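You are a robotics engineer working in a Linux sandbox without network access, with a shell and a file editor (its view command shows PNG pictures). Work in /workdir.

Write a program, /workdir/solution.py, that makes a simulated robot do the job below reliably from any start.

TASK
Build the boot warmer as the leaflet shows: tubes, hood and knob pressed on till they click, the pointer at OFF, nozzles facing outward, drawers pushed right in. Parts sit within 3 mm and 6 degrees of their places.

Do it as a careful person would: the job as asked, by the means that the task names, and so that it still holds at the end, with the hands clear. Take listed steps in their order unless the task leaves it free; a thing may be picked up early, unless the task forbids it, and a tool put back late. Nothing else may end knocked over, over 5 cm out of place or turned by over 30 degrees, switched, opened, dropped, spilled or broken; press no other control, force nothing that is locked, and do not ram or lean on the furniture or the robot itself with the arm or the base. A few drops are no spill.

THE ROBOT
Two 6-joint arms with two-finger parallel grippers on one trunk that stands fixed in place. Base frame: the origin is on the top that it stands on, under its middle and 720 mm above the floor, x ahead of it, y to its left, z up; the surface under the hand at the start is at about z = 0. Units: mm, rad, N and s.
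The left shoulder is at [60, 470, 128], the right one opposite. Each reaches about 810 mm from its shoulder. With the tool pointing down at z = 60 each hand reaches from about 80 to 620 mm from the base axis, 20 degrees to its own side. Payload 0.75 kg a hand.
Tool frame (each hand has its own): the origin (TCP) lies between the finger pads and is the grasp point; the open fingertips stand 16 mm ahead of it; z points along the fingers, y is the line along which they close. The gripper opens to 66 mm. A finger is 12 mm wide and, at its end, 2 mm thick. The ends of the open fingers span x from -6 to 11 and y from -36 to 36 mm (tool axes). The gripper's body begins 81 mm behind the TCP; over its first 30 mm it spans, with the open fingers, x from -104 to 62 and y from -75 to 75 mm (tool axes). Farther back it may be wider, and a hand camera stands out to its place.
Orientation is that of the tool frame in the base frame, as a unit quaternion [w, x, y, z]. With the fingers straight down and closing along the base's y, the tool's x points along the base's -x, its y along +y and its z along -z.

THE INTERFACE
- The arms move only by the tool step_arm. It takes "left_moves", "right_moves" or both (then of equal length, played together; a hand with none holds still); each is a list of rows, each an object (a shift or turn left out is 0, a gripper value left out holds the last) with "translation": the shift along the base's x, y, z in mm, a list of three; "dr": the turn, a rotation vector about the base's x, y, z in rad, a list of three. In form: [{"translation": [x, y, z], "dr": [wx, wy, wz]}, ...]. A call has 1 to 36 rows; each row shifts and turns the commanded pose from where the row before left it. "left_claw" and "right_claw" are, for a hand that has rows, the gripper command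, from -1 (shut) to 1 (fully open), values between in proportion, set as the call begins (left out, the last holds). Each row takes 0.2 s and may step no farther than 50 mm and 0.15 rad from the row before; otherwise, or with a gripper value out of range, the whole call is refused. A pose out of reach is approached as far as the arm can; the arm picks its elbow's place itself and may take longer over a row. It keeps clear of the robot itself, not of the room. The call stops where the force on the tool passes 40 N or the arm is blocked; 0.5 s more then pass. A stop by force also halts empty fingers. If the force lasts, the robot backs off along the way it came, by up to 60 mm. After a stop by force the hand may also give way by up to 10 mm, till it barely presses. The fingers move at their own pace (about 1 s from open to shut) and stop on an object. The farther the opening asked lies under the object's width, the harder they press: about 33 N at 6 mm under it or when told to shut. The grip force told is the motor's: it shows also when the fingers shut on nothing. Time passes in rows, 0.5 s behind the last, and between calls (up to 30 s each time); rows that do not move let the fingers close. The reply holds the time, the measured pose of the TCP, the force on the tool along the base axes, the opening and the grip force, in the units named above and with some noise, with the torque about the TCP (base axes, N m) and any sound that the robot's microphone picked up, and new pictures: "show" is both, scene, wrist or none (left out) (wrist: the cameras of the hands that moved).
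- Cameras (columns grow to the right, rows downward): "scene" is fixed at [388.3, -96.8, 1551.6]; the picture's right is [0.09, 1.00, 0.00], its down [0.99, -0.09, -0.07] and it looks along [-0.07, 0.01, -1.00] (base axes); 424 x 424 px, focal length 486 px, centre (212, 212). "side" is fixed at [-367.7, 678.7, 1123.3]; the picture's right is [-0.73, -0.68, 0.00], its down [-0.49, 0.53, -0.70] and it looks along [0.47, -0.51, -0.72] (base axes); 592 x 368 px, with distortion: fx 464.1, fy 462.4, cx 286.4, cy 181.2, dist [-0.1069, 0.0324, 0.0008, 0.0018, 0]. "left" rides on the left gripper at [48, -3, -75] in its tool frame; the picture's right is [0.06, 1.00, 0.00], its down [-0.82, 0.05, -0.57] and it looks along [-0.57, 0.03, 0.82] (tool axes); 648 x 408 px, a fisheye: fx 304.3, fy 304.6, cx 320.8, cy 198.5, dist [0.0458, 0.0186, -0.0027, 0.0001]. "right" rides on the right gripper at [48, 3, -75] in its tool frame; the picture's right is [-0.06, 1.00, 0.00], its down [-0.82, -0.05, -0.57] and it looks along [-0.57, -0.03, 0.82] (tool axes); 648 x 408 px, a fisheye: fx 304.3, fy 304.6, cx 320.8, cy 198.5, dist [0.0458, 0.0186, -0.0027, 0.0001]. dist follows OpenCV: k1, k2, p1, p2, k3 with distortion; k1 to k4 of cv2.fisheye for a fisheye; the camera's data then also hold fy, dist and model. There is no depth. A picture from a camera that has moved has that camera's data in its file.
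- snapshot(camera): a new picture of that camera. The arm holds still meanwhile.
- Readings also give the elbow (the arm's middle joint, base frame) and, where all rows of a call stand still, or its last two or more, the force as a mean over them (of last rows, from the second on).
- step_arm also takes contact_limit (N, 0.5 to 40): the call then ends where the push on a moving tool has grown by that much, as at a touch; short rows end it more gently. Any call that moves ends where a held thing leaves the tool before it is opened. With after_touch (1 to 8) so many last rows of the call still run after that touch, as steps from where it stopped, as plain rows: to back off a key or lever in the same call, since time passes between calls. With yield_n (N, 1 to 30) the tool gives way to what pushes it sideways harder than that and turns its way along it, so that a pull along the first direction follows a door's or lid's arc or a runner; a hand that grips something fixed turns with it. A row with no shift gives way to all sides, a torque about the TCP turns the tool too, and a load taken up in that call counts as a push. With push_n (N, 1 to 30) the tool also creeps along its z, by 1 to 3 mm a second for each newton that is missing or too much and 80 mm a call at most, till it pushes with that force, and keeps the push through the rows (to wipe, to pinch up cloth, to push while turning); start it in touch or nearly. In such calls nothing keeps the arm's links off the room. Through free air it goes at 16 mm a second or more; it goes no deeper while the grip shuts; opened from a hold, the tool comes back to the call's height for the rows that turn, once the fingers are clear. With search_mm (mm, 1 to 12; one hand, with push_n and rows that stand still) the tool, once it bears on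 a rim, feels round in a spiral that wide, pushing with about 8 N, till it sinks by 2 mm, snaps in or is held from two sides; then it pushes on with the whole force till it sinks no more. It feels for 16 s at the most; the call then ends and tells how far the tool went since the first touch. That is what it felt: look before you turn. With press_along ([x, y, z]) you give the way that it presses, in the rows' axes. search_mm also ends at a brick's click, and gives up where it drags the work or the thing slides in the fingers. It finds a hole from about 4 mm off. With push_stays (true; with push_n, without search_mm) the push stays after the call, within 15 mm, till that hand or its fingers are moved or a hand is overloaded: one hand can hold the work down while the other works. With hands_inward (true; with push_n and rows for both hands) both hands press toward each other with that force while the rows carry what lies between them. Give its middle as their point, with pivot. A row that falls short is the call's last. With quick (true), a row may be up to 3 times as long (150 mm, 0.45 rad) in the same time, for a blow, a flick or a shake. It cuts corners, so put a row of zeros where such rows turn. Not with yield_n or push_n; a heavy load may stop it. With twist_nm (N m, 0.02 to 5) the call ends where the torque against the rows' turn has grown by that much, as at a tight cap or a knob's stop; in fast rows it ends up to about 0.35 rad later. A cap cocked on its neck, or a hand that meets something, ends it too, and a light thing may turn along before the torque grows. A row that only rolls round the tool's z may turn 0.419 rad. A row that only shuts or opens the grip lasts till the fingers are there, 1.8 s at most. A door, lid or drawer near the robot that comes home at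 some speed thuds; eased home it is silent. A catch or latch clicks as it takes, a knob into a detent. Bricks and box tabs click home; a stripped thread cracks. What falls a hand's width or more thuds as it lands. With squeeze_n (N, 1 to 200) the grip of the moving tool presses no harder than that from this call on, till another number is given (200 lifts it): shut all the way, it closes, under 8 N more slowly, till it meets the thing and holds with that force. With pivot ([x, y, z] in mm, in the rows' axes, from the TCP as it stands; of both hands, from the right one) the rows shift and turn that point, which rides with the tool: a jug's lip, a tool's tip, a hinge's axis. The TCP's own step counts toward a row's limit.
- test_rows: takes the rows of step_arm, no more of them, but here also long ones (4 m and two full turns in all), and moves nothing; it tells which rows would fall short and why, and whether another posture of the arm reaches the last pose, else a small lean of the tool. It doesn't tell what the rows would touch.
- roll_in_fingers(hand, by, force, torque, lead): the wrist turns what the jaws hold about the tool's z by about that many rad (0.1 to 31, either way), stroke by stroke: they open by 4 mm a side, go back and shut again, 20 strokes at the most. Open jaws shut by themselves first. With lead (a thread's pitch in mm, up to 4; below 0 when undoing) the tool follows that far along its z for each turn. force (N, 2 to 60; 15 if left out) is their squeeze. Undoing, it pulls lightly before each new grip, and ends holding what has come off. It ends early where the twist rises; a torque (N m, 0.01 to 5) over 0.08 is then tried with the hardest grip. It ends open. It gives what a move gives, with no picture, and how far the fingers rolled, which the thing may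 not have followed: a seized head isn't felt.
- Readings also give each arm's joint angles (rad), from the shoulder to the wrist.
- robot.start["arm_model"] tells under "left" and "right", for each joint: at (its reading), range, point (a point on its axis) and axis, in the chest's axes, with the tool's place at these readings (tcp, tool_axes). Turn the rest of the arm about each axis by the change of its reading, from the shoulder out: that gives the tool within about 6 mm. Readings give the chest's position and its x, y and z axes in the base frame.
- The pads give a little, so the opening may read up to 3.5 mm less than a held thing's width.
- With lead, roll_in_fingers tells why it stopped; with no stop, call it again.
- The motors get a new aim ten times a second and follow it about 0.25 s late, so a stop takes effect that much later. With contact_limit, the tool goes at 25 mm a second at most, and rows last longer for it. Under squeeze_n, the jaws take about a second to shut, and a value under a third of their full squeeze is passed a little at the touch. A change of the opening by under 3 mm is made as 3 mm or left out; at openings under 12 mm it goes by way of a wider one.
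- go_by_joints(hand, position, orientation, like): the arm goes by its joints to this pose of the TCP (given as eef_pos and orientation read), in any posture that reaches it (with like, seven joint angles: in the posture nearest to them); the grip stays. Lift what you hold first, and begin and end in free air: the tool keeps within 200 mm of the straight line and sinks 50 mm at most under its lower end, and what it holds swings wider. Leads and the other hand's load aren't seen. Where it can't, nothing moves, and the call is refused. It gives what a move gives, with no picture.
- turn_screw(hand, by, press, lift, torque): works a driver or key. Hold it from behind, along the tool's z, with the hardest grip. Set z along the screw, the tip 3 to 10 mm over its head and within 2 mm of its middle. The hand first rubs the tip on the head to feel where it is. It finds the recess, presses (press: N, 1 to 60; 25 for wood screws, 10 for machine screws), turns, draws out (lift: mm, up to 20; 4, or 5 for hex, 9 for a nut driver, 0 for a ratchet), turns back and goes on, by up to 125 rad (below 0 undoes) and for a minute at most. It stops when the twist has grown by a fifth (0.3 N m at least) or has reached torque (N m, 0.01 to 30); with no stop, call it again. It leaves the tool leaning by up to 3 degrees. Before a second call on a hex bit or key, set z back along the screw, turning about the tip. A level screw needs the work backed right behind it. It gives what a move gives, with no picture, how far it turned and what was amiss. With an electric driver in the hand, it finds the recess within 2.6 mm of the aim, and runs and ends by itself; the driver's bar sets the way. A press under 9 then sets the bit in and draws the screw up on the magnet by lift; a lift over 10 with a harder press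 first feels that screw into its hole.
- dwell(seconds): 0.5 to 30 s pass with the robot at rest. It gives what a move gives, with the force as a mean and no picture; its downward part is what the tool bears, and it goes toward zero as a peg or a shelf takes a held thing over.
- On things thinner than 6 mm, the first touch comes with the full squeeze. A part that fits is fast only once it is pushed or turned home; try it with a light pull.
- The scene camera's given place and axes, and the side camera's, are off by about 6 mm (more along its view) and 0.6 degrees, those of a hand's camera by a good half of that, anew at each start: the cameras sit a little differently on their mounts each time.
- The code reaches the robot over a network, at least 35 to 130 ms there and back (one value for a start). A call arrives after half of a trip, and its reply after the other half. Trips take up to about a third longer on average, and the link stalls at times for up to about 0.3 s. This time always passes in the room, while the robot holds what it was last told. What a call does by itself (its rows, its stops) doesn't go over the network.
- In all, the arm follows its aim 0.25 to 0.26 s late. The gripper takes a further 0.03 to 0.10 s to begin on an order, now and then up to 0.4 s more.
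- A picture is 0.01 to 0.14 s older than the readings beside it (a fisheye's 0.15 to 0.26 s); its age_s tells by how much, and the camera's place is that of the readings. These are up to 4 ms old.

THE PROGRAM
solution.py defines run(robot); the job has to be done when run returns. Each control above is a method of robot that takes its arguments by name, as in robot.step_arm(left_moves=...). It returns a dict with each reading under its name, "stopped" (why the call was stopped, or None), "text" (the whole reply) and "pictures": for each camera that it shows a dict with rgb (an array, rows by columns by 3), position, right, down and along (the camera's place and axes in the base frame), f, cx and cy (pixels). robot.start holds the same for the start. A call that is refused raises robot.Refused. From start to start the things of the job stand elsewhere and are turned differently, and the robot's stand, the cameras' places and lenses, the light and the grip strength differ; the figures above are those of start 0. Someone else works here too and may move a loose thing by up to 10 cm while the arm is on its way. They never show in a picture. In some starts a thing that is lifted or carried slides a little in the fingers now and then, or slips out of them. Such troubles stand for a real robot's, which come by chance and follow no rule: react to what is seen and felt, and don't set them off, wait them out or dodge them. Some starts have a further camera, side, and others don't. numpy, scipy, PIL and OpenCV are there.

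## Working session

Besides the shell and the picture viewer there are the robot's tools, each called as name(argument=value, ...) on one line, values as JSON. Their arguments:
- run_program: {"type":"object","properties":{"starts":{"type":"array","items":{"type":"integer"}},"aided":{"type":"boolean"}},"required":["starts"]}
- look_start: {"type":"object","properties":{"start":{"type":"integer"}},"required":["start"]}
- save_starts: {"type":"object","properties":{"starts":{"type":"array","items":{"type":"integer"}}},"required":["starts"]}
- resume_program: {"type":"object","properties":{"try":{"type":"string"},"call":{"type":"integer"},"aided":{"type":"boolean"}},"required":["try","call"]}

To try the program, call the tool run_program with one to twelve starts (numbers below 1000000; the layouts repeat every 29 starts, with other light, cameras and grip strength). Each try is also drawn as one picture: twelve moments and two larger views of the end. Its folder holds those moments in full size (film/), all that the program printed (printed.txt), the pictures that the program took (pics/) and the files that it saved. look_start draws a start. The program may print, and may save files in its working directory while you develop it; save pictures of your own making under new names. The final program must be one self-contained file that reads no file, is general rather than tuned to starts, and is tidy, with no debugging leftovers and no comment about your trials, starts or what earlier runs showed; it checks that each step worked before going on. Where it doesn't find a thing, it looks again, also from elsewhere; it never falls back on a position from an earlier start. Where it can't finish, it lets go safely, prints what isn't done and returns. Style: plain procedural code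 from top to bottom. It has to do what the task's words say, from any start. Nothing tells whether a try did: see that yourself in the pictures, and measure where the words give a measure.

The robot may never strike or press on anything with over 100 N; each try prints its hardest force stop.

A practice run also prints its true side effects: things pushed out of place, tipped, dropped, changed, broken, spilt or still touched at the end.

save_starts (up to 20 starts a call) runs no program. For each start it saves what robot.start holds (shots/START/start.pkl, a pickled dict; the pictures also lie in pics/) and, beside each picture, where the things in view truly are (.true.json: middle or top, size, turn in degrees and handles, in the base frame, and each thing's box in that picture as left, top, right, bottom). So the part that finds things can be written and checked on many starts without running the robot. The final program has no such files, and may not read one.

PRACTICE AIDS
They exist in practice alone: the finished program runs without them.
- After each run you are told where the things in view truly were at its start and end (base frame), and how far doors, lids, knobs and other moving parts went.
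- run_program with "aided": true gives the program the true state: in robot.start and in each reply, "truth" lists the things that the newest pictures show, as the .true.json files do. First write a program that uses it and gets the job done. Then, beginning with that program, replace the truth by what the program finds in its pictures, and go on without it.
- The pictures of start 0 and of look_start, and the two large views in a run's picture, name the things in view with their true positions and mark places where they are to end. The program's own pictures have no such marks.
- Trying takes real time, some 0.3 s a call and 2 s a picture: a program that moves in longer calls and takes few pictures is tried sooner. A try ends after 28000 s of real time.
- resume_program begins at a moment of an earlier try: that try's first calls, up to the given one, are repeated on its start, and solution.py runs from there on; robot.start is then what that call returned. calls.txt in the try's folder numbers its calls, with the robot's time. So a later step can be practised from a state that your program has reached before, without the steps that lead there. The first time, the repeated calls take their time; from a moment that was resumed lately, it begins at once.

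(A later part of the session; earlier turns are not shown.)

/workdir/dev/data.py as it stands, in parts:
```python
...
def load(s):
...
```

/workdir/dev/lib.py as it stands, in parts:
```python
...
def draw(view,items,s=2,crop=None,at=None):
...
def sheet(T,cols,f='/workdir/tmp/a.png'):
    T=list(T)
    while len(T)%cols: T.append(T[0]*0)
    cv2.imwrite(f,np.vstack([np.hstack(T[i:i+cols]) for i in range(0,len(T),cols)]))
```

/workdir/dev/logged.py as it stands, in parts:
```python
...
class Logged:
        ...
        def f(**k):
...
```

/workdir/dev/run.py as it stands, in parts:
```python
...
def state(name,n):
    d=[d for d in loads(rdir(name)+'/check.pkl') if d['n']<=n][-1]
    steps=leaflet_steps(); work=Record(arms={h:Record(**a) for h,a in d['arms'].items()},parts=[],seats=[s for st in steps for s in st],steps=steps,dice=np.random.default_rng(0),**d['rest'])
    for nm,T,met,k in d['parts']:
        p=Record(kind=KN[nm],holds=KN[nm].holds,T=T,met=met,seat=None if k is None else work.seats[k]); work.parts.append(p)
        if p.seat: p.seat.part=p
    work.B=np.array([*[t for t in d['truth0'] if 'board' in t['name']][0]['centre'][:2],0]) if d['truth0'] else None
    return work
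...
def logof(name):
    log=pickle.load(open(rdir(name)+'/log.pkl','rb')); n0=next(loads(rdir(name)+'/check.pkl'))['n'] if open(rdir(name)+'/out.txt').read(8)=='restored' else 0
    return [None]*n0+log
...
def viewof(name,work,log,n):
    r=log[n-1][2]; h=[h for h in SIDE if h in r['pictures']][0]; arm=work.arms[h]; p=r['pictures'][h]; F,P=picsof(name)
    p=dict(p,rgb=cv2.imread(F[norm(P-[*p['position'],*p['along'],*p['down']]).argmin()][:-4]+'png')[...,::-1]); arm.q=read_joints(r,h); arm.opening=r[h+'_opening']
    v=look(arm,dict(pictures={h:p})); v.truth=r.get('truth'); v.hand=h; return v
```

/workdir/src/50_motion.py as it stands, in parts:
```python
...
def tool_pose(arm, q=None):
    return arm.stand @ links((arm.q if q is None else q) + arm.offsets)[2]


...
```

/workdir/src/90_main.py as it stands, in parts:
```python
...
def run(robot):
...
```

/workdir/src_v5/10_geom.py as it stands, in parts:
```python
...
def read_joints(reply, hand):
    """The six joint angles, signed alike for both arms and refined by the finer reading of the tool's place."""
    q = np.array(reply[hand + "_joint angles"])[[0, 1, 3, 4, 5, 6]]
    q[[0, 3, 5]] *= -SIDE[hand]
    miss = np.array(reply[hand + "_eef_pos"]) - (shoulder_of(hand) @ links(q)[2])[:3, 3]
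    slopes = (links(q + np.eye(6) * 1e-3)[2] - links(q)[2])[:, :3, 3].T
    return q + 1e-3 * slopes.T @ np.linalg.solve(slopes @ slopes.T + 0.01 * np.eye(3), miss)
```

```bash
cd /workdir; export OMP_NUM_THREADS=1 OPENBLAS_NUM_THREADS=1; cat dev/run.py; python3 - <<'E'
import cv2,glob,numpy as np
F=sorted(glob.glob('runs/031_start121/pics/0*_left.png'))
print(len(F),[f[-12:-9] for f in F])
ims=[cv2.imread(f) for f in F[1:13:2]]
cv2.imwrite('tmp/a.png',np.vstack([np.hstack(ims[i:i+2]) for i in (0,2,4)]))
E
```

```text
exec(open('/workdir/dev/lib.py').read())
exec(open('/workdir/dev/logged.py').read().split("class Logged")[0])
def note(*a): print(*a)
def keep(*a): pass
def off(*a): return ''
def rdir(name): return glob.glob('/workdir/runs/%s*'%name)[0] if not os.path.isdir('/workdir/runs/'+name) else '/workdir/runs/'+name
def state(name,n):
    d=[d for d in loads(rdir(name)+'/check.pkl') if d['n']<=n][-1]
    steps=leaflet_steps(); work=Record(arms={h:Record(**a) for h,a in d['arms'].items()},parts=[],seats=[s for st in steps for s in st],steps=steps,dice=np.random.default_rng(0),**d['rest'])
    for nm,T,met,k in d['parts']:
        p=Record(kind=KN[nm],holds=KN[nm].holds,T=T,met=met,seat=None if k is None else work.seats[k]); work.parts.append(p)
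        if p.seat: p.seat.part=p
    work.B=np.array([*[t for t in d['truth0'] if 'board' in t['name']][0]['centre'][:2],0]) if d['truth0'] else None
    return work
import json,functools
def logof(name):
    log=pickle.load(open(rdir(name)+'/log.pkl','rb')); n0=next(loads(rdir(name)+'/check.pkl'))['n'] if open(rdir(name)+'/out.txt').read(8)=='restored' else 0
    return [None]*n0+log
@functools.cache
def picsof(name):
    F=sorted(glob.glob(rdir(name)+'/pics/*_left.json')+glob.glob(rdir(name)+'/pics/*_right.json')); return F,np.array([[*j['position'],*j['along'],*j['down']] for j in map(json.load,map(open,F))])
def viewof(name,work,log,n):
    r=log[n-1][2]; h=[h for h in SIDE if h in r['pictures']][0]; arm=work.arms[h]; p=r['pictures'][h]; F,P=picsof(name)
    p=dict(p,rgb=cv2.imread(F[norm(P-[*p['position'],*p['along'],*p['down']]).argmin()][:-4]+'png')[...,::-1]); arm.q=read_joints(r,h); arm.opening=r[h+'_opening']
    v=look(arm,dict(pictures={h:p})); v.truth=r.get('truth'); v.hand=h; return v
34 ['000', '004', '005', '007', '008', '010', '011', '013', '014', '016', '017', '019', '020', '022', '023', '025', '026', '058', '059', '060', '062', '065', '066', '068', '069', '070', '071', '073', '074', '075', '076', '078', '079', '080']
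```

View /workdir/tmp/a.png

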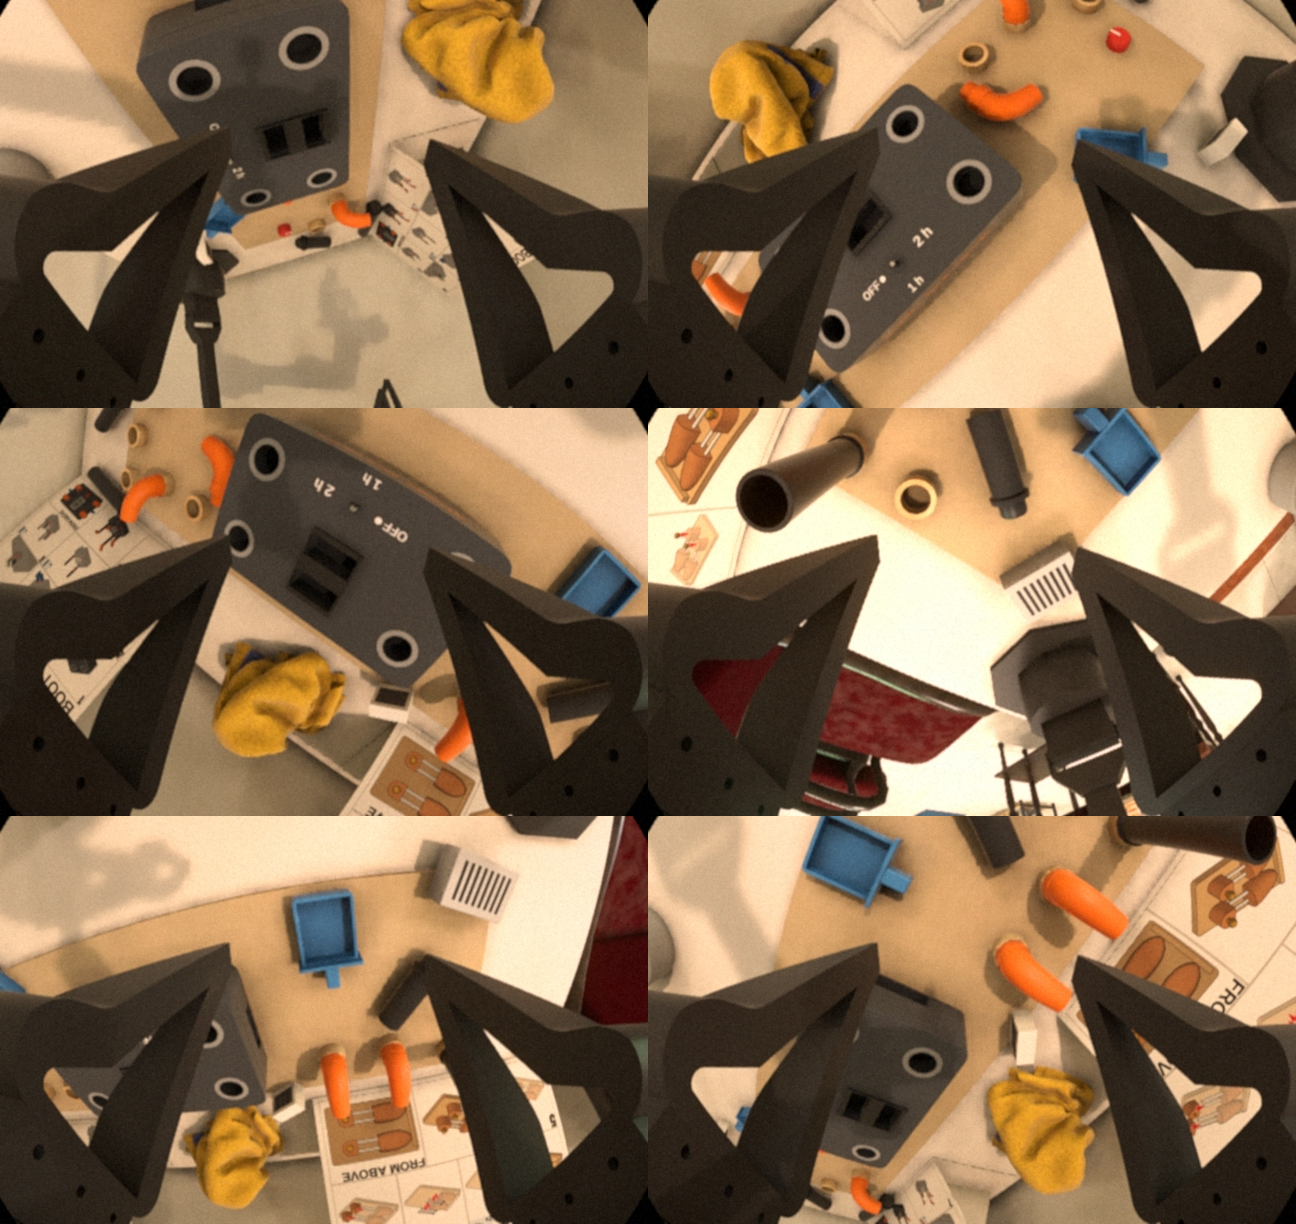

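```bash
cd /workdir; export OMP_NUM_THREADS=1 OPENBLAS_NUM_THREADS=1; cat > tmp/wb.py <<'E'
import cv2,glob,numpy as np,pickle
np.set_printoptions(precision=2,suppress=True,linewidth=200)
def cur(rgb):
    few = rgb[::4, ::4].reshape(-1, 3) + 1
    plain = few[(few.max(1) < 1.32 * few.min(1)) & (few.max(1) < 250) & (few.mean(1) > 0.7 * np.percentile(few.mean(1), 90))]
    return (np.median(plain / plain.mean(1, keepdims=True), 0) if len(plain) > 200 else np.ones(3)),len(plain)
def fing(rgb):
    f=np.concatenate([rgb[300:380,40:130].reshape(-1,3),rgb[300:380,520:610].reshape(-1,3)])
    f=f[f.max(1)<90]
    m=np.median(f,0) if 0 else f.mean(0); return m/m.mean(),m.mean()
out={};seen=set()
for d in sorted(glob.glob('runs/0[23]*_start*'))[::-1]:
    s=d.split('start')[1]
    if s in seen: continue
    for h in('left','right'):
        F=sorted(glob.glob(d+'/pics/*_%s.png'%h))[1:17]
        if len(F)<12: continue
        seen.add(s)
        I=[cv2.imread(f)[...,::-1].astype(np.float32) for f in F]
        c=np.array([cur(i)[0] for i in I]); n=[cur(i)[1] for i in I]; g=np.array([fing(i)[0] for i in I])
        out[s,h]=(d,c,n,g,np.mean([fing(i)[1] for i in I]))
pickle.dump(out,open('tmp/wb.pkl','wb'))
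rows=sorted(out.items(),key=lambda kv:np.median(kv[1][3][:,0]/kv[1][3][:,2]))
for (s,h),(d,c,n,g,b) in rows[:6]+rows[6:-14:16]+rows[-14:]:
    print(s,h,'cur',np.median(c,0),'sd',c.std(0),'n',int(np.median(n)),'fing',np.median(g,0),g.std(0),int(b),'ratio',np.median(g,0)/np.median(c,0))
print(len(rows))
E
python3 tmp/wb.py
```

```text
98 left cur [0.9  1.04 1.06] sd [0.   0.01 0.01] n 5403 fing [0.86 1.06 1.08] [0.03 0.02 0.02] 27 ratio [0.95 1.02 1.02]
97 left cur [0.95 1.03 1.02] sd [0.01 0.01 0.01] n 5379 fing [0.93 1.04 1.02] [0.05 0.03 0.02] 32 ratio [0.98 1.01 1.  ]
114 right cur [1.   1.   0.99] sd [0.01 0.   0.01] n 4997 fing [0.98 1.01 1.01] [0.02 0.01 0.01] 30 ratio [0.98 1.01 1.01]
116 right cur [0.99 1.02 0.98] sd [0.   0.   0.01] n 5517 fing [0.98 1.04 0.99] [0.02 0.01 0.01] 30 ratio [0.98 1.01 1.  ]
109 left cur [0.98 1.02 1.  ] sd [0.01 0.01 0.01] n 5546 fing [0.98 1.04 0.98] [0.02 0.02 0.01] 30 ratio [1.   1.02 0.99]
109 right cur [1.   1.01 0.99] sd [0.   0.   0.01] n 5539 fing [0.99 1.02 0.99] [0.01 0.01 0.01] 30 ratio [0.99 1.01 0.99]
115 right cur [1.   1.02 0.98] sd [0.   0.   0.01] n 5692 fing [0.99 1.03 0.98] [0.02 0.01 0.02] 30 ratio [0.99 1.01 1.  ]
81 right cur [1.02 1.03 0.95] sd [0.01 0.   0.01] n 4785 fing [1.02 1.05 0.93] [0.01 0.02 0.01] 32 ratio [1.   1.02 0.98]
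63 right cur [1.04 1.02 0.94] sd [0.   0.01 0.01] n 4641 fing [1.04 1.04 0.92] [0.03 0.02 0.02] 29 ratio [1.   1.02 0.98]
113 left cur [1.05 1.01 0.95] sd [0.01 0.01 0.01] n 3703 fing [1.07 1.01 0.92] [0.02 0.01 0.02] 37 ratio [1.02 1.01 0.97]
86 right cur [1.06 1.02 0.91] sd [0.   0.   0.01] n 4638 fing [1.06 1.04 0.9 ] [0.03 0.02 0.02] 24 ratio [1.   1.02 0.98]
80 right cur [1.06 1.02 0.92] sd [0.   0.   0.01] n 4717 fing [1.07 1.04 0.9 ] [0.02 0.02 0.02] 30 ratio [1.01 1.02 0.97]
60 right cur [1.07 1.03 0.89] sd [0.01 0.   0.01] n 3988 fing [1.08 1.05 0.88] [0.02 0.01 0.02] 39 ratio [1.   1.02 0.98]
95 left cur [1.06 1.01 0.92] sd [0.01 0.01 0.01] n 4675 fing [1.09 1.03 0.88] [0.02 0.01 0.02] 30 ratio [1.03 1.01 0.96]
75 right cur [1.07 1.04 0.89] sd [0.01 0.   0.01] n 3865 fing [1.08 1.06 0.85] [0.02 0.01 0.01] 28 ratio [1.01 1.03 0.96]
83 left cur [1.09 1.01 0.9 ] sd [0.   0.01 0.01] n 3879 fing [1.12 1.02 0.86] [0.02 0.01 0.02] 27 ratio [1.03 1.01 0.95]
111 left cur [1.09 1.02 0.88] sd [0.   0.01 0.  ] n 4507 fing [1.14 1.03 0.83] [0.04 0.02 0.02] 25 ratio [1.04 1.01 0.94]
79 left cur [1.09 1.02 0.89] sd [0.   0.   0.01] n 3773 fing [1.13 1.04 0.83] [0.06 0.04 0.03] 24 ratio [1.04 1.02 0.93]
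93 left cur [1.09 1.03 0.88] sd [0.   0.01 0.01] n 4157 fing [1.13 1.06 0.82] [0.03 0.02 0.02] 21 ratio [1.04 1.03 0.93]
60 left cur [1.1  1.03 0.87] sd [0.01 0.   0.01] n 3047 fing [1.14 1.04 0.82] [0.02 0.01 0.02] 32 ratio [1.04 1.01 0.94]
49 left cur [1.1  1.03 0.87] sd [0. 0. 0.] n 4058 fing [1.14 1.04 0.82] [0.04 0.02 0.03] 26 ratio [1.04 1.02 0.94]
67 right cur [1.11 1.02 0.86] sd [0. 0. 0.] n 3398 fing [1.14 1.04 0.82] [0.03 0.02 0.02] 29 ratio [1.03 1.02 0.94]
48 left cur [1.11 1.01 0.88] sd [0.01 0.   0.01] n 3147 fing [1.15 1.02 0.82] [0.07 0.03 0.04] 37 ratio [1.04 1.01 0.94]
119 left cur [1.09 1.03 0.88] sd [0.01 0.   0.01] n 3954 fing [1.14 1.04 0.82] [0.05 0.03 0.03] 29 ratio [1.04 1.01 0.93]
86 left cur [1.11 1.01 0.88] sd [0. 0. 0.] n 4173 fing [1.17 1.02 0.82] [0.06 0.04 0.03] 23 ratio [1.06 1.01 0.93]
100 left cur [1.11 1.03 0.86] sd [0. 0. 0.] n 2042 fing [1.16 1.05 0.8 ] [0.03 0.02 0.02] 31 ratio [1.04 1.02 0.94]
88 right cur [1.11 1.03 0.86] sd [0.   0.01 0.  ] n 2168 fing [1.16 1.05 0.79] [0.03 0.02 0.02] 25 ratio [1.04 1.02 0.92]
101 left cur [1.12 1.01 0.86] sd [0.04 0.01 0.05] n 939 fing [1.18 1.03 0.79] [0.04 0.02 0.03] 26 ratio [1.06 1.02 0.91]
59 left cur [1.12 1.01 0.87] sd [0.03 0.   0.03] n 437 fing [1.2  1.02 0.78] [0.04 0.02 0.02] 25 ratio [1.07 1.01 0.89]
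67 left cur [1.12 1.   0.87] sd [0.   0.01 0.  ] n 876 fing [1.21 1.01 0.78] [0.03 0.01 0.02] 26 ratio [1.08 1.   0.9 ]
121 left cur [1. 1. 1.] sd [0. 0. 0.] n 16 fing [1.27 1.01 0.72] [0.03 0.01 0.02] 31 ratio [1.27 1.01 0.72]
182
```

```bash
cd /workdir; export OMP_NUM_THREADS=1 OPENBLAS_NUM_THREADS=1; cat > tmp/wb2.py <<'E'
import cv2,glob,numpy as np,pickle
np.set_printoptions(precision=2,suppress=True,linewidth=200)
def cur(few):
    plain = few[(few.max(1) < 1.32 * few.min(1)) & (few.max(1) < 250) & (few.mean(1) > 0.7 * np.percentile(few.mean(1), 90))]
    return (np.median(plain / plain.mean(1, keepdims=True), 0) if len(plain) > 200 else np.ones(3))
def new(few,tol=1.2,e=0.8):
    tints, light = few / few.mean(1, keepdims=True), few.mean(1)
    dark=np.median(tints[(light > 12) & (light < np.percentile(light, 30))], 0)**e
    rel=tints/dark
    plain = (rel.max(1) < tol * rel.min(1)) & (few.max(1) < 250) & (light > 0.7 * np.percentile(light, 90))
    return np.median(tints[plain], 0) if plain.sum() > 200 else dark, dark
W=pickle.load(open('tmp/wb.pkl','rb'))
rows=sorted(W.items(),key=lambda kv:np.median(kv[1][3][:,0]/kv[1][3][:,2]))
for (s,h),(d,c,n,g,b) in rows[:3]+rows[6:-8:20]+rows[-6:]:
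    F=sorted(glob.glob(d+'/pics/*_%s.png'%h))
    I=[cv2.imread(f)[::4,::4,::-1].astype(np.float32).reshape(-1,3)+1 for f in F]
    L=lambda c:np.log(c[:,0]/c[:,2])
    c=L(np.array([cur(i) for i in I])); N=[new(i) for i in I]; n=L(np.array([x[0] for x in N])); k=L(np.array([x[1] for x in N]))
    P=lambda v:np.percentile(v,[0,10,50,90,100])
    print(s,h,len(F),'cur',P(c),'new',P(n),'dark',P(k))
E
python3 tmp/wb2.py
```

```text
98 left 70 cur [-0.19 -0.17 -0.15 -0.13  0.1 ] new [-0.19 -0.18 -0.16 -0.15 -0.13] dark [-0.22 -0.2  -0.18 -0.14 -0.1 ]
97 left 111 cur [-0.1  -0.09 -0.07  0.12  0.17] new [-0.17 -0.1  -0.08 -0.05  0.17] dark [-0.11 -0.1  -0.07 -0.03  0.07]
114 right 104 cur [-0.02  0.    0.02  0.06  0.25] new [-0.02 -0.    0.02  0.03  0.04] dark [-0.03 -0.02  0.01  0.04  0.07]
115 right 91 cur [-0.    0.01  0.03  0.23  0.26] new [-0.05  0.    0.02  0.03  0.24] dark [-0.01  0.    0.02  0.06  0.1 ]
118 left 88 cur [-0.01  0.04  0.06  0.08  0.25] new [-0.01  0.04  0.06  0.21  0.3 ] dark [0.02 0.05 0.08 0.13 0.25]
81 left 77 cur [0.01 0.07 0.09 0.11 0.12] new [0.03 0.07 0.1  0.21 0.32] dark [0.08 0.09 0.12 0.16 0.28]
108 right 84 cur [0.11 0.12 0.14 0.16 0.17] new [0.11 0.12 0.14 0.16 0.39] dark [0.07 0.12 0.15 0.2  0.26]
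80 right 82 cur [0.12 0.13 0.15 0.16 0.17] new [0.12 0.13 0.15 0.16 0.17] dark [0.11 0.13 0.16 0.19 0.23]
90 left 70 cur [0.08 0.12 0.13 0.16 0.18] new [0.08 0.12 0.14 0.17 0.38] dark [0.09 0.14 0.17 0.21 0.25]
99 left 96 cur [0.09 0.11 0.13 0.15 0.16] new [0.09 0.11 0.13 0.16 0.42] dark [0.1  0.13 0.16 0.22 0.39]
74 left 114 cur [0.07 0.11 0.16 0.19 0.21] new [0.1  0.12 0.16 0.22 0.42] dark [0.12 0.17 0.21 0.26 0.32]
111 left 81 cur [0.19 0.2  0.22 0.24 0.25] new [0.19 0.2  0.22 0.25 0.46] dark [0.2  0.21 0.25 0.32 0.38]
100 left 72 cur [0.   0.22 0.26 0.27 0.27] new [0.23 0.26 0.28 0.3  0.31] dark [0.25 0.27 0.3  0.34 0.39]
88 right 77 cur [0.   0.25 0.26 0.27 0.27] new [0.26 0.27 0.29 0.31 0.32] dark [0.23 0.28 0.31 0.36 0.43]
101 left 84 cur [0.   0.   0.26 0.27 0.27] new [0.27 0.29 0.31 0.53 0.58] dark [0.25 0.3  0.36 0.47 0.55]
59 left 83 cur [0.   0.   0.23 0.26 0.27] new [0.28 0.3  0.31 0.34 0.54] dark [0.3  0.32 0.35 0.41 0.5 ]
67 left 77 cur [0.   0.22 0.26 0.27 0.27] new [0.28 0.28 0.29 0.32 0.52] dark [0.23 0.29 0.33 0.38 0.5 ]
121 left 100 cur [0. 0. 0. 0. 0.] new [0.38 0.4  0.42 0.46 0.69] dark [0.39 0.42 0.46 0.52 0.65]
```

```bash
cd /workdir; export OMP_NUM_THREADS=1 OPENBLAS_NUM_THREADS=1; cat dev/lib.py | head -60; cat src/50_motion.py; cat > tmp/q1.py <<'E'
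exec(open('/workdir/dev/run.py').read())
name='031_start123'; log=logof(name); work=state(name,383); V=[]
for n in range(384,410):
    nm,k,r=log[n-1]; h='right'; arm=work.arms[h]; T=tool_pose(arm,read_joints(r,h))
    print(n,len(k.get('right_moves',[])),{a:b for a,b in k.items() if 'moves' not in a},T[:3,3],T[:3,2].round(2),np.array(r[h+'_ft_force']),r[h+'_opening'],r[h+'_grasp_force'],r['stopped'])
    if r['pictures']: V.append(viewof(name,work,log,n))
sheet([draw(v,[],1) for v in V[:6]],2)
E
python3 tmp/q1.py
```

```text
import glob,pickle,time,sys,os
for f in sorted(glob.glob('/workdir/src/*.py')): exec(compile(open(f).read(),f,'exec'))
np.set_printoptions(precision=2,suppress=True,linewidth=200)
def draw(view,items,s=2,crop=None,at=None):
    im=np.clip(view.colour[...,::-1]**.8*220,0,255).astype(np.uint8); im=cv2.resize(im,None,fx=s,fy=s,interpolation=cv2.INTER_CUBIC)
    U=[np.zeros((0,2))]
    for m,T in items:
        l=outline(m,T,view,2); U.append(l.pixels)
        for u in l.pixels: cv2.circle(im,tuple(np.round(((u+.5)*s-.5)*16).astype(int)),9,(0,255,0),-1,cv2.LINE_AA,4)
    if crop:
        U=np.vstack(U); c=((U.min(0)+U.max(0))/2*s).astype(int) if len(U) else (np.array([324,150])*s).astype(int)
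        if at is not None: c=(np.clip(project(view.lens,apply(invert(view.camera),at)),0,[647,407])*s).astype(int)
        im=cv2.copyMakeBorder(im,crop,crop,crop,crop,0)[c[1]+crop//2:c[1]+crop//2+crop,c[0]+crop//2:c[0]+crop//2+crop]
    return np.ascontiguousarray(im)
def label(im,t): cv2.putText(im,t,(3,14),0,.45,(0,0,0),3); cv2.putText(im,t,(3,14),0,.45,(0,255,255),1); return im
def sheet(T,cols,f='/workdir/tmp/a.png'):
    T=list(T)
    while len(T)%cols: T.append(T[0]*0)
    cv2.imwrite(f,np.vstack([np.hstack(T[i:i+cols]) for i in range(0,len(T),cols)]))


# ---------------------------------------------------------------- keeping clear

BENCH_END, BENCH_BACK, LEAFLET_FOOT, TALLEST = 615.0, 370.0, 168.0, 175.0
HALVES = {"left": np.array([[-340, -50], [230, 630]]), "right": np.array([[-340, -630], [230, 50]])}


def prism_gap(out, above):
    return np.hypot(np.maximum(out, 0), np.maximum(above, 0)) + np.minimum(np.maximum(out, above), 0)


def support_gap(work, points):
    """How far points lie from the table, the board with its holders, and the base."""
    x, y, z = np.moveaxis(apply(invert(work.board).astype(points.dtype), points), -1, 0)
    gaps = [z, prism_gap(np.maximum(np.abs(x) - 145, np.abs(y) - 420), z - BOARD_TOP),
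            prism_gap(np.abs(np.hypot(x - 78, np.abs(np.abs(y) - 255) - 40) - 15.6) - 2.5, z - HOLDER_TOP),
            prism_gap(np.abs(np.hypot(np.abs(x - 67.5) - 37.5, np.abs(y) - 385) - 16.3) - 2.5, z - HOLDER_TOP)]
    x, y, z = np.moveaxis(apply(invert(work.base).astype(points.dtype), points), -1, 0)
    gaps += [prism_gap(np.hypot(np.maximum(np.abs(x) - 65, 0), np.maximum(np.abs(y) - 115, 0)) - 15, z - BASE_TOP),
             prism_gap(np.maximum(np.abs(x - 22) - 36, np.abs(y) - 25.5), z - WELL_TOP),
             prism_gap(np.hypot(x - SPINDLE[0], y) - 3, z - 90)]
    return np.minimum.reduce(gaps)


def backdrop_gap(points):
    """How far points lie from the two leaflets, which lean back behind the board, and from the cloth between them."""
    x, y, z = np.moveaxis(points, -1, 0)
    leaflets = prism_gap(np.minimum(170 - y, y + 105), np.maximum(0.81 * (LEAFLET_FOOT - x) + 0.59 * z, z - 280))
    return np.minimum(leaflets, np.hypot(np.hypot(x - 283, y - 12), z - 15) - 103)


def room_gap(work, points, leeway=0):
    """How far points lie from the leaflets and the cloth (given some leeway), the walls, and the robot's mast and feet."""
    x, y, z = np.moveaxis(points, -1, 0)
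    gaps = [backdrop_gap(points) + leeway, y + BENCH_END, BENCH_BACK - x, np.hypot(x - work.mast[0], y - work.mast[1]) - 60]
    for arm in work.arms.values():
        out = np.hypot(x - arm.stand[0, 3], y - arm.stand[1, 3])
        gaps += [prism_gap(out - 104, z - 20), prism_gap(out - 55, z - 170)]
    return np.minimum.reduce(gaps)


def guard_gap(qs, opening):
    """For each posture: how far the hand stays from the zone round the arm's foot that the robot's own guard may keep it out of."""
    x, y, z = np.moveaxis(apply(links(qs)[2], np.vstack([hand_points(opening), BODY_POINTS])), -1, 0)
    return prism_gap(np.hypot(np.maximum(np.abs(x) - 25, 0), np.maximum(np.abs(y) - 15, 0)) - 90, z + 40).min(1)


def part_cloud(work, but=()):
    """A search tree over the surfaces of the parts that lie or stand somewhere, with each point's normal and part."""
    parts = [part for part in work.parts if part not in but]
    tree = cKDTree(np.vstack([[[0, 0, -1000.0]], *[apply(part.T, part.kind.points) for part in parts]]), balanced_tree=False)
    normals = np.vstack([Z, *[part.kind.normals @ part.T[:3, :3].T for part in parts]])
    owners = np.repeat(np.array([None, *parts], object), [1, *[len(part.kind.points) for part in parts]])
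    return Record(tree=tree, normals=normals, owners=owners)


def nearest(cloud, points, reach):
    """For each point, the distance and the number of the cloud's nearest point; 100 and 0 where none is within reach."""
    distances, numbers = np.full(points.shape[:-1], 100.0), np.zeros(points.shape[:-1], int)
    low = points[..., 2] < cloud.tree.maxes[2] + reach
    distances[low], numbers[low] = cloud.tree.query(points[low], distance_upper_bound=reach)
    return np.minimum(distances, 100), numbers % cloud.tree.n


def gaps(work, arm, qs, opening, cloud, load=np.zeros((0, 3))):
    """For each posture: the least room toward fixed things, each arm point's room toward the nearest part, and that part."""
    elbow, wrist, tool = (arm.stand @ T for T in links(qs + arm.offsets))
    groups = [(hand_points(opening), tool, 0), (BODY_POINTS, tool, 7), (load, tool, 0),
              (FOREARM_POINTS, elbow, 42), (WRIST_POINTS, wrist, 45), ([-ELBOW_SET * X], elbow @ about(1, -qs[:, 2]), 48)]
    points = np.concatenate([apply(T, group) for group, T, _ in groups], 1)
    radii = np.concatenate([np.full(len(group), radius) for group, _, radius in groups])
    loose, numbers = np.concatenate([nearest(cloud, points[:, radii < 10], 28), nearest(cloud, points[:, radii > 10], 70)], 2)
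    points = points.astype(np.float32)
    fixed = np.minimum.reduce([support_gap(work, points), room_gap(work, points, 16 * (radii == 0)), points[..., 2] - work.unseen_height])
    return (fixed - radii).min(1), loose - radii, cloud.owners[numbers.astype(int)]


# ---------------------------------------------------------------- moving

class Trouble(Exception):
    """A step did not work."""


class NoWay(Trouble):
    """The arm has no free way to where it should go, and has not moved."""


def tool_pose(arm, q=None):
    return arm.stand @ links((arm.q if q is None else q) + arm.offsets)[2]


def solve(arm, T):
    return joints_for(invert(arm.stand) @ T) - arm.offsets


def strain(qs):
    """The cost of postures: it grows toward the joints' limits, most of all as the arm stretches, and is infinite beyond them."""
    room = np.minimum(qs - JOINT_LOW, JOINT_HIGH - qs)
    cost = (ramp(room, 0.4, 0) ** 2) @ [1, 1, 1.5, 1, 1.5, 1] + 4 * ramp(qs[..., 2] - JOINT_LOW[2], 0.18, 0)
    return np.where(room.min(-1) > 0, cost, np.inf)


def within_limits(qs):
    return (qs > JOINT_LOW - [0.09, 0.09, 0.02, 0.09, 0.09, 0.09]).all() and (qs < JOINT_HIGH + 0.09).all()


def take_readings(work, reply):
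    for arm in work.arms.values():
        arm.q, arm.opening = read_joints(reply, arm.hand), reply[arm.hand + "_opening"]
        arm.force, arm.torque = np.array([reply[arm.hand + "_ft_force"], reply[arm.hand + "_torque"]]) @ arm.stand[:3, :3].T


def listen(work, arm, reply):
    """Notes when the part nearest to the hand is heard to snap onto its seat, or to pop off it."""
    heard = " ".join(line for line in reply["text"].splitlines() if line.startswith("heard"))
    if "snap" in heard or "pop" in heard:
        at = (invert(work.base) @ tool_pose(arm))[:2, 3]
        seat = min((seat for seat in work.seats if seat.clicks), key=lambda seat: norm(seat.T[:2, 3] - at))
        seat.fast = heard.rfind("snap") > heard.rfind("pop")


def step(work, arm, rows, opening=None, **options):
    if opening is not None:
        options[arm.hand + "_claw"] = float(np.clip(opening / 33 - 1, -1, 1))
    try:
        reply = work.robot.step_arm(**{arm.hand + "_moves": rows}, **options)
    except work.robot.Refused as refusal:
        raise Trouble(str(refusal)) from None
    take_readings(work, reply)
    listen(work, arm, reply)
    if reply["stopped"]:
        arm.lead = np.zeros(6)
        raise Trouble(reply["stopped"])
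    return reply


def drive(work, arm, commands, picture=False, **options):
    """Moves the command as from the first of these postures through the others; returns the reply."""
    rows, start, tools = [], arm.q, links(np.array(commands))[2]
    for a, b in zip(tools, tools[1:]):
        shift, turn = b[:3, 3] - a[:3, 3], rotvec(b[:3, :3] @ a[:3, :3].T)
        count = int(max(norm(shift) / 49, norm(turn) / 0.148)) + 1
        rows += [{"translation": (shift / count).tolist(), "dr": (turn / count).tolist()}] * count
    rows += [{}, {}] * picture
    while len(rows) > 36:
        step(work, arm, rows[:34], **options)
        rows = rows[34:]
    reply = step(work, arm, rows, show="wrist" if picture else "none", **options)
    arm.lead = arm.lead + commands[-1] - commands[0] - (arm.q - start)
    return reply


def steer(work, arm, postures, touching=False, **options):
    """Goes through postures on straight lines in joint space, leading each joint by what its friction holds back.

    arm.lead is how far the command lies ahead of the joints. In free air, any more of it than friction explains is sag.
    """
    path = [arm.q]
    for q in postures:
        tools = links(np.linspace(path[-1], q, 21))[2]
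        turns = Rotation.from_matrix(tools[1:, :3, :3] @ tools[:-1, :3, :3].swapaxes(1, 2)).magnitude()
        effort = np.maximum(np.maximum(norm(np.diff(tools[:, :3, 3], axis=0)) / 34, turns / 0.115), np.abs(q - path[-1]).max() / 4)
        run = np.r_[0, np.cumsum(effort + 1e-9)]
        shares = np.interp(np.linspace(0, run[-1], int(run[-1]) + 2)[1:], run, np.linspace(0, 1, 21))
        path += list(path[-1] + shares[:, None] * (q - path[-1]))
    commands, lead = [arm.q], np.clip(arm.lead, -JOINT_SLACK, JOINT_SLACK) * (not touching)
    for before, after in zip(path, path[1:]):
        lead = np.where(np.abs(after - before) > 0.0012, np.sign(after - before) * JOINT_SLACK, lead)
        commands.append(after + lead - arm.lead)
    reply = drive(work, arm, commands, **options)
    if not touching:
        arm.lead = np.clip(arm.lead, -JOINT_SLACK, JOINT_SLACK)
    return reply


def glide(work, arm, T, pace=0.5, **options):
    """Takes the tool to the pose T on a straight line."""
    now = tool_pose(arm)
    shift, turn = T[:3, 3] - now[:3, 3], rotvec(now[:3, :3].T @ T[:3, :3])
    shares = np.linspace(0, 1, int(max(norm(shift) / (33 * pace), norm(turn) / (0.11 * pace))) + 2)[1:]
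    postures = solve(arm, np.array([pose(shift * share) @ now @ pose(turn=turn * share) for share in shares]))
    if np.abs(np.diff([arm.q, *postures], axis=0)).max() > 0.6 or (postures[:, 2] < 0.35).any():
        raise NoWay("the arm cannot go straight there")
    return steer(work, arm, postures, **options)


def settle(work, arm, T, point=np.zeros(3), within=(1, 1, 1), tries=6):
    """Corrects the tool's pose until a point that rides with it is this near its aim, along the board's axes."""
    for _ in range(tries):
        now = tool_pose(arm)
        miss = norm((apply(now, point) - apply(T, point)) / within)
        if miss < 1 and norm(rotvec(now[:3, :3] @ T[:3, :3].T)) < 0.015:
            return True
        if norm(arm.force) > 14:
            raise Trouble("something is in the way")
        glide(work, arm, T)
    return False


def rest_posture(arm, roll):
    """The arm drawn up over its own end of the bench."""
    return np.array([-0.3 * SIDE[arm.hand], -0.15, 1.25, 0, 1.7, roll])


def route(work, arm, goal, opening, load=np.zeros((0, 3)), but=()):
    """Postures on a short, free way to the posture goal, or None."""
    cloud = part_cloud(work, but)

    def room(qs):
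        fixed, loose, _ = gaps(work, arm, qs, opening, cloud, load)
        return np.minimum.reduce([fixed, loose.min(1), guard_gap(qs, opening) + 8])

    def length(a, b):
        return np.abs((a - b) * [500, 500, 400, 200, 250, 130]).sum(-1)

    def needed(qs):
        return np.minimum(np.minimum(ends[0] + climb * length(qs, arm.q), ends[1] + climb * length(qs, goal)) - 2, 10 + 100 * climb)

    def search(vias):
        vias = vias[strain(vias) < np.inf]
        stops = np.vstack([arm.q, goal, vias[room(vias) > needed(vias)]])
        lengths, checked = length(stops[:, None], stops) + 60, np.eye(len(stops), dtype=bool)
        for _ in range(150):
            before = dijkstra(lengths, indices=1, return_predecessors=True)[1]
            if before[0] < 0:
                break
            way = [0]
            while way[-1] != 1:
                way.append(before[way[-1]])
            for i, j in zip(way, way[1:]):
                qs = np.linspace(stops[i], stops[j], int(lengths[i, j] / 28) + 4)[1:-1]
                if not checked[i, j] and any((room(qs[k::4]) < needed(qs[k::4])).any() for k in (2, 0, 1, 3)):
                    lengths[i, j] = lengths[j, i] = 0
                    break
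                checked[i, j] = checked[j, i] = True
            else:
                return stops[way[1:]]
        return None

    ends, near, far = room(np.array([arm.q, goal])), [], []
    if ends[1] < -5 or not within_limits(goal):
        return None
    for q in (arm.q, goal):
        tool = tool_pose(arm, q)
        inward = unit(tool[:3, 3] * [-1, -1, 0])
        shifts = [45 * Z, 100 * Z, 170 * Z, -50 * tool[:3, 2], 60 * Z - 70 * tool[:3, 2], 150 * Z - 90 * tool[:3, 2], 90 * (Z + inward)]
        near += [via for via in solve(arm, np.array([pose(shift) @ tool for shift in shifts])) if np.abs(via - q).max() < 1.5]
        far += [np.r_[q[0], -0.5, 1.5, q[3:]], np.r_[q[0], -0.1, 1.2, q[3:]], np.r_[q[0], -0.1, 1.2, 0, 1.5, q[5]]]
        far += [rest_posture(arm, q[5]), np.r_[-0.7 * SIDE[arm.hand], -0.1, 1.2, q[3:]]]
    vias = np.array(near + far)
    for more, climb in ((0, 0.1), (20, 0.04), (50, 0.01)):
        others = np.vstack([[arm.q, goal] * 4, vias])[work.dice.integers(len(vias) + 8, size=more)]
        way = search(np.vstack([vias, others + work.dice.normal([0, -0.1, 0, 0, 0, 0], 0.2, (more, 6))]))
        if way is not None:
            return way
    return None


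def travel(work, arm, goal, opening=None, **options):
    """Takes the arm, with what it holds, through free air to the posture goal."""
    load = apply(arm.held.in_hand, arm.held.kind.few) if arm.held else np.zeros((0, 3))
    way = route(work, arm, goal, max(arm.opening, opening or 0), load, [arm.held])
    if way is None:
        raise NoWay("no free way")
    return steer(work, arm, way, opening=opening, **options)


def give(work, arm, force, torque=np.zeros(3)):
    """Shifts the command by as much as the joints give under this load on the tool."""
    now = tool_pose(arm)
    slopes = np.array([np.r_[(T - now)[:3, 3], 1000 * rotvec(T[:3, :3] @ now[:3, :3].T)] for T in tool_pose(arm, arm.q + 1e-3 * np.eye(6))])
    drive(work, arm, [arm.q, arm.q + slopes @ np.r_[force, torque] / JOINT_STIFFNESS])


def ease(work, arm):
    """Takes the load off the arm, in steps that do not overshoot."""
    steer(work, arm, [arm.q], touching=True)
    for _ in range(6):
        if norm(arm.force) > 4.5 or norm(arm.torque) > 0.3:
            give(work, arm, 0.7 * arm.force, 0.7 * arm.torque)
    arm.lead = np.zeros(6)
384 33 {'show': 'wrist', 'right_claw': 0.606060606060606} [ 113.3 -391.6  177. ] [-0.2  0.1 -1. ] [2.4 1.1 1.8] 53.3 0.1 None
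385 2 {'show': 'none'} [ 113.7 -395.   161.8] [-0.2  0.2 -1. ] [ 4.  -0.2  0.3] 53.3 0.1 None
386 3 {'show': 'wrist'} [ 110.  -391.8  151. ] [-0.2  0.2 -1. ] [ 4.5  0.6 -0.3] 53.3 0.1 None
387 2 {'show': 'none'} [ 107.1 -387.4  135. ] [-0.2  0.2 -1. ] [ 0.5 -0.6  0.5] 53.3 0.1 None
388 1 {'show': 'none'} [ 104.6 -385.3  123. ] [-0.2  0.2 -1. ] [-0.8 -0.2  2.1] 53.3 0.0 None
389 7 {'right_claw': -1.0} [ 104.9 -384.9  121.9] [-0.2  0.2 -1. ] [ 1.9 -0.7  7.4] 29.9 31.2 None
390 1 {'show': 'none'} [ 104.3 -384.9  124.2] [-0.2  0.2 -1. ] [ 0.1 -0.8 -3.3] 29.9 30.6 None
391 2 {'show': 'none'} [ 105.4 -384.5  134.8] [-0.2  0.2 -1. ] [-0.9  0.4 -3.2] 29.9 31.3 None
392 2 {'show': 'none'} [ 106.2 -384.6  144.1] [-0.2  0.2 -1. ] [-0.1  0.2 -2.8] 29.9 30.6 None
393 4 {'show': 'wrist'} [ 106.8 -384.5  170.1] [-0.2  0.2 -1. ] [ 0.2 -0.1 -2.2] 30.2 31.2 None
394 29 {'show': 'wrist'} [  57.8 -113.3  216.7] [ 0.2 -0.1 -1. ] [ -6.3 -13.5   5.3] 31.7 31.1 None
395 7 {'show': 'wrist'} [ 44.  -85.3 213.1] [ 0.3  0.1 -0.9] [-3.7 -7.9 28.9] 37.1 30.6 None
396 1 {'show': 'none'} [ 42.6 -85.9 198.5] [ 0.3  0.1 -0.9] [-1.5 -6.4 11.7] 36.0 30.5 None
397 1 {'show': 'none'} [ 44.8 -88.2 198.5] [ 0.3  0.1 -0.9] [-2.1 -4.6  4.3] 35.6 31.0 None
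398 1 {'show': 'none'} [ 45.9 -92.6 197.6] [ 0.3  0.1 -1. ] [-1.1 -4.6  6.6] 33.8 30.8 None
399 1 {'show': 'none'} [ 46.2 -95.9 196.9] [ 0.3  0.1 -1. ] [-1.  -2.9  1.4] 32.4 31.5 None
400 1 {'show': 'none'} [ 46.5 -96.9 196.9] [ 0.3  0.  -1. ] [ 0.3 -1.4  1.1] 32.0 31.6 None
401 1 {'show': 'none'} [ 46.5 -97.4 196.8] [ 0.3  0.  -1. ] [-0.6  0.1  3.5] 31.7 31.0 None
402 1 {'show': 'none'} [ 46.4 -98.7 196.9] [ 0.3  0.  -1. ] [-0.3 -0.7  0.8] 31.3 31.2 None
403 21 {'show': 'wrist'} [ 106.  -327.4  197.6] [ 0.  -0.1 -1. ] [-2.3 -0.9 -1.9] 23.8 31.0 stopped in row 16 (right hand): the arm was blocked; the commanded pose is now the measured one
404 1 {'show': 'none'} [ 106.2 -327.3  197.7] [ 0.  -0.1 -1. ] [-2.5 -1.3 -1.6] 23.4 30.9 None
405 7 {'show': 'wrist'} [ 111.8 -374.8  153.3] [ 0.1 -0.  -1. ] [-0.2  0.9 -0.3] 0.0 19.4 stopped in row 4 (right hand): the held thing left the tool; the commanded pose is now the measured one
406 1 {'show': 'none'} [ 111.8 -374.7  153.4] [ 0.1 -0.  -1. ] [ 0.  -0.5  0. ] 0.0 19.4 None
407 5 {'right_claw': 0.606060606060606} [ 111.8 -374.7  153.4] [ 0.1 -0.  -1. ] [ 0.1 -0.1  0.1] 52.6 0.1 None
408 2 {'show': 'none'} [ 111.2 -374.7  163.2] [ 0.1 -0.  -1. ] [ 0.8 -0.1 -1.9] 52.6 0.1 None
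409 4 {'show': 'wrist'} [ 109.9 -375.   184.2] [ 0.1 -0.  -1. ] [ 0.6  0.3 -3. ] 52.6 0.0 None
```

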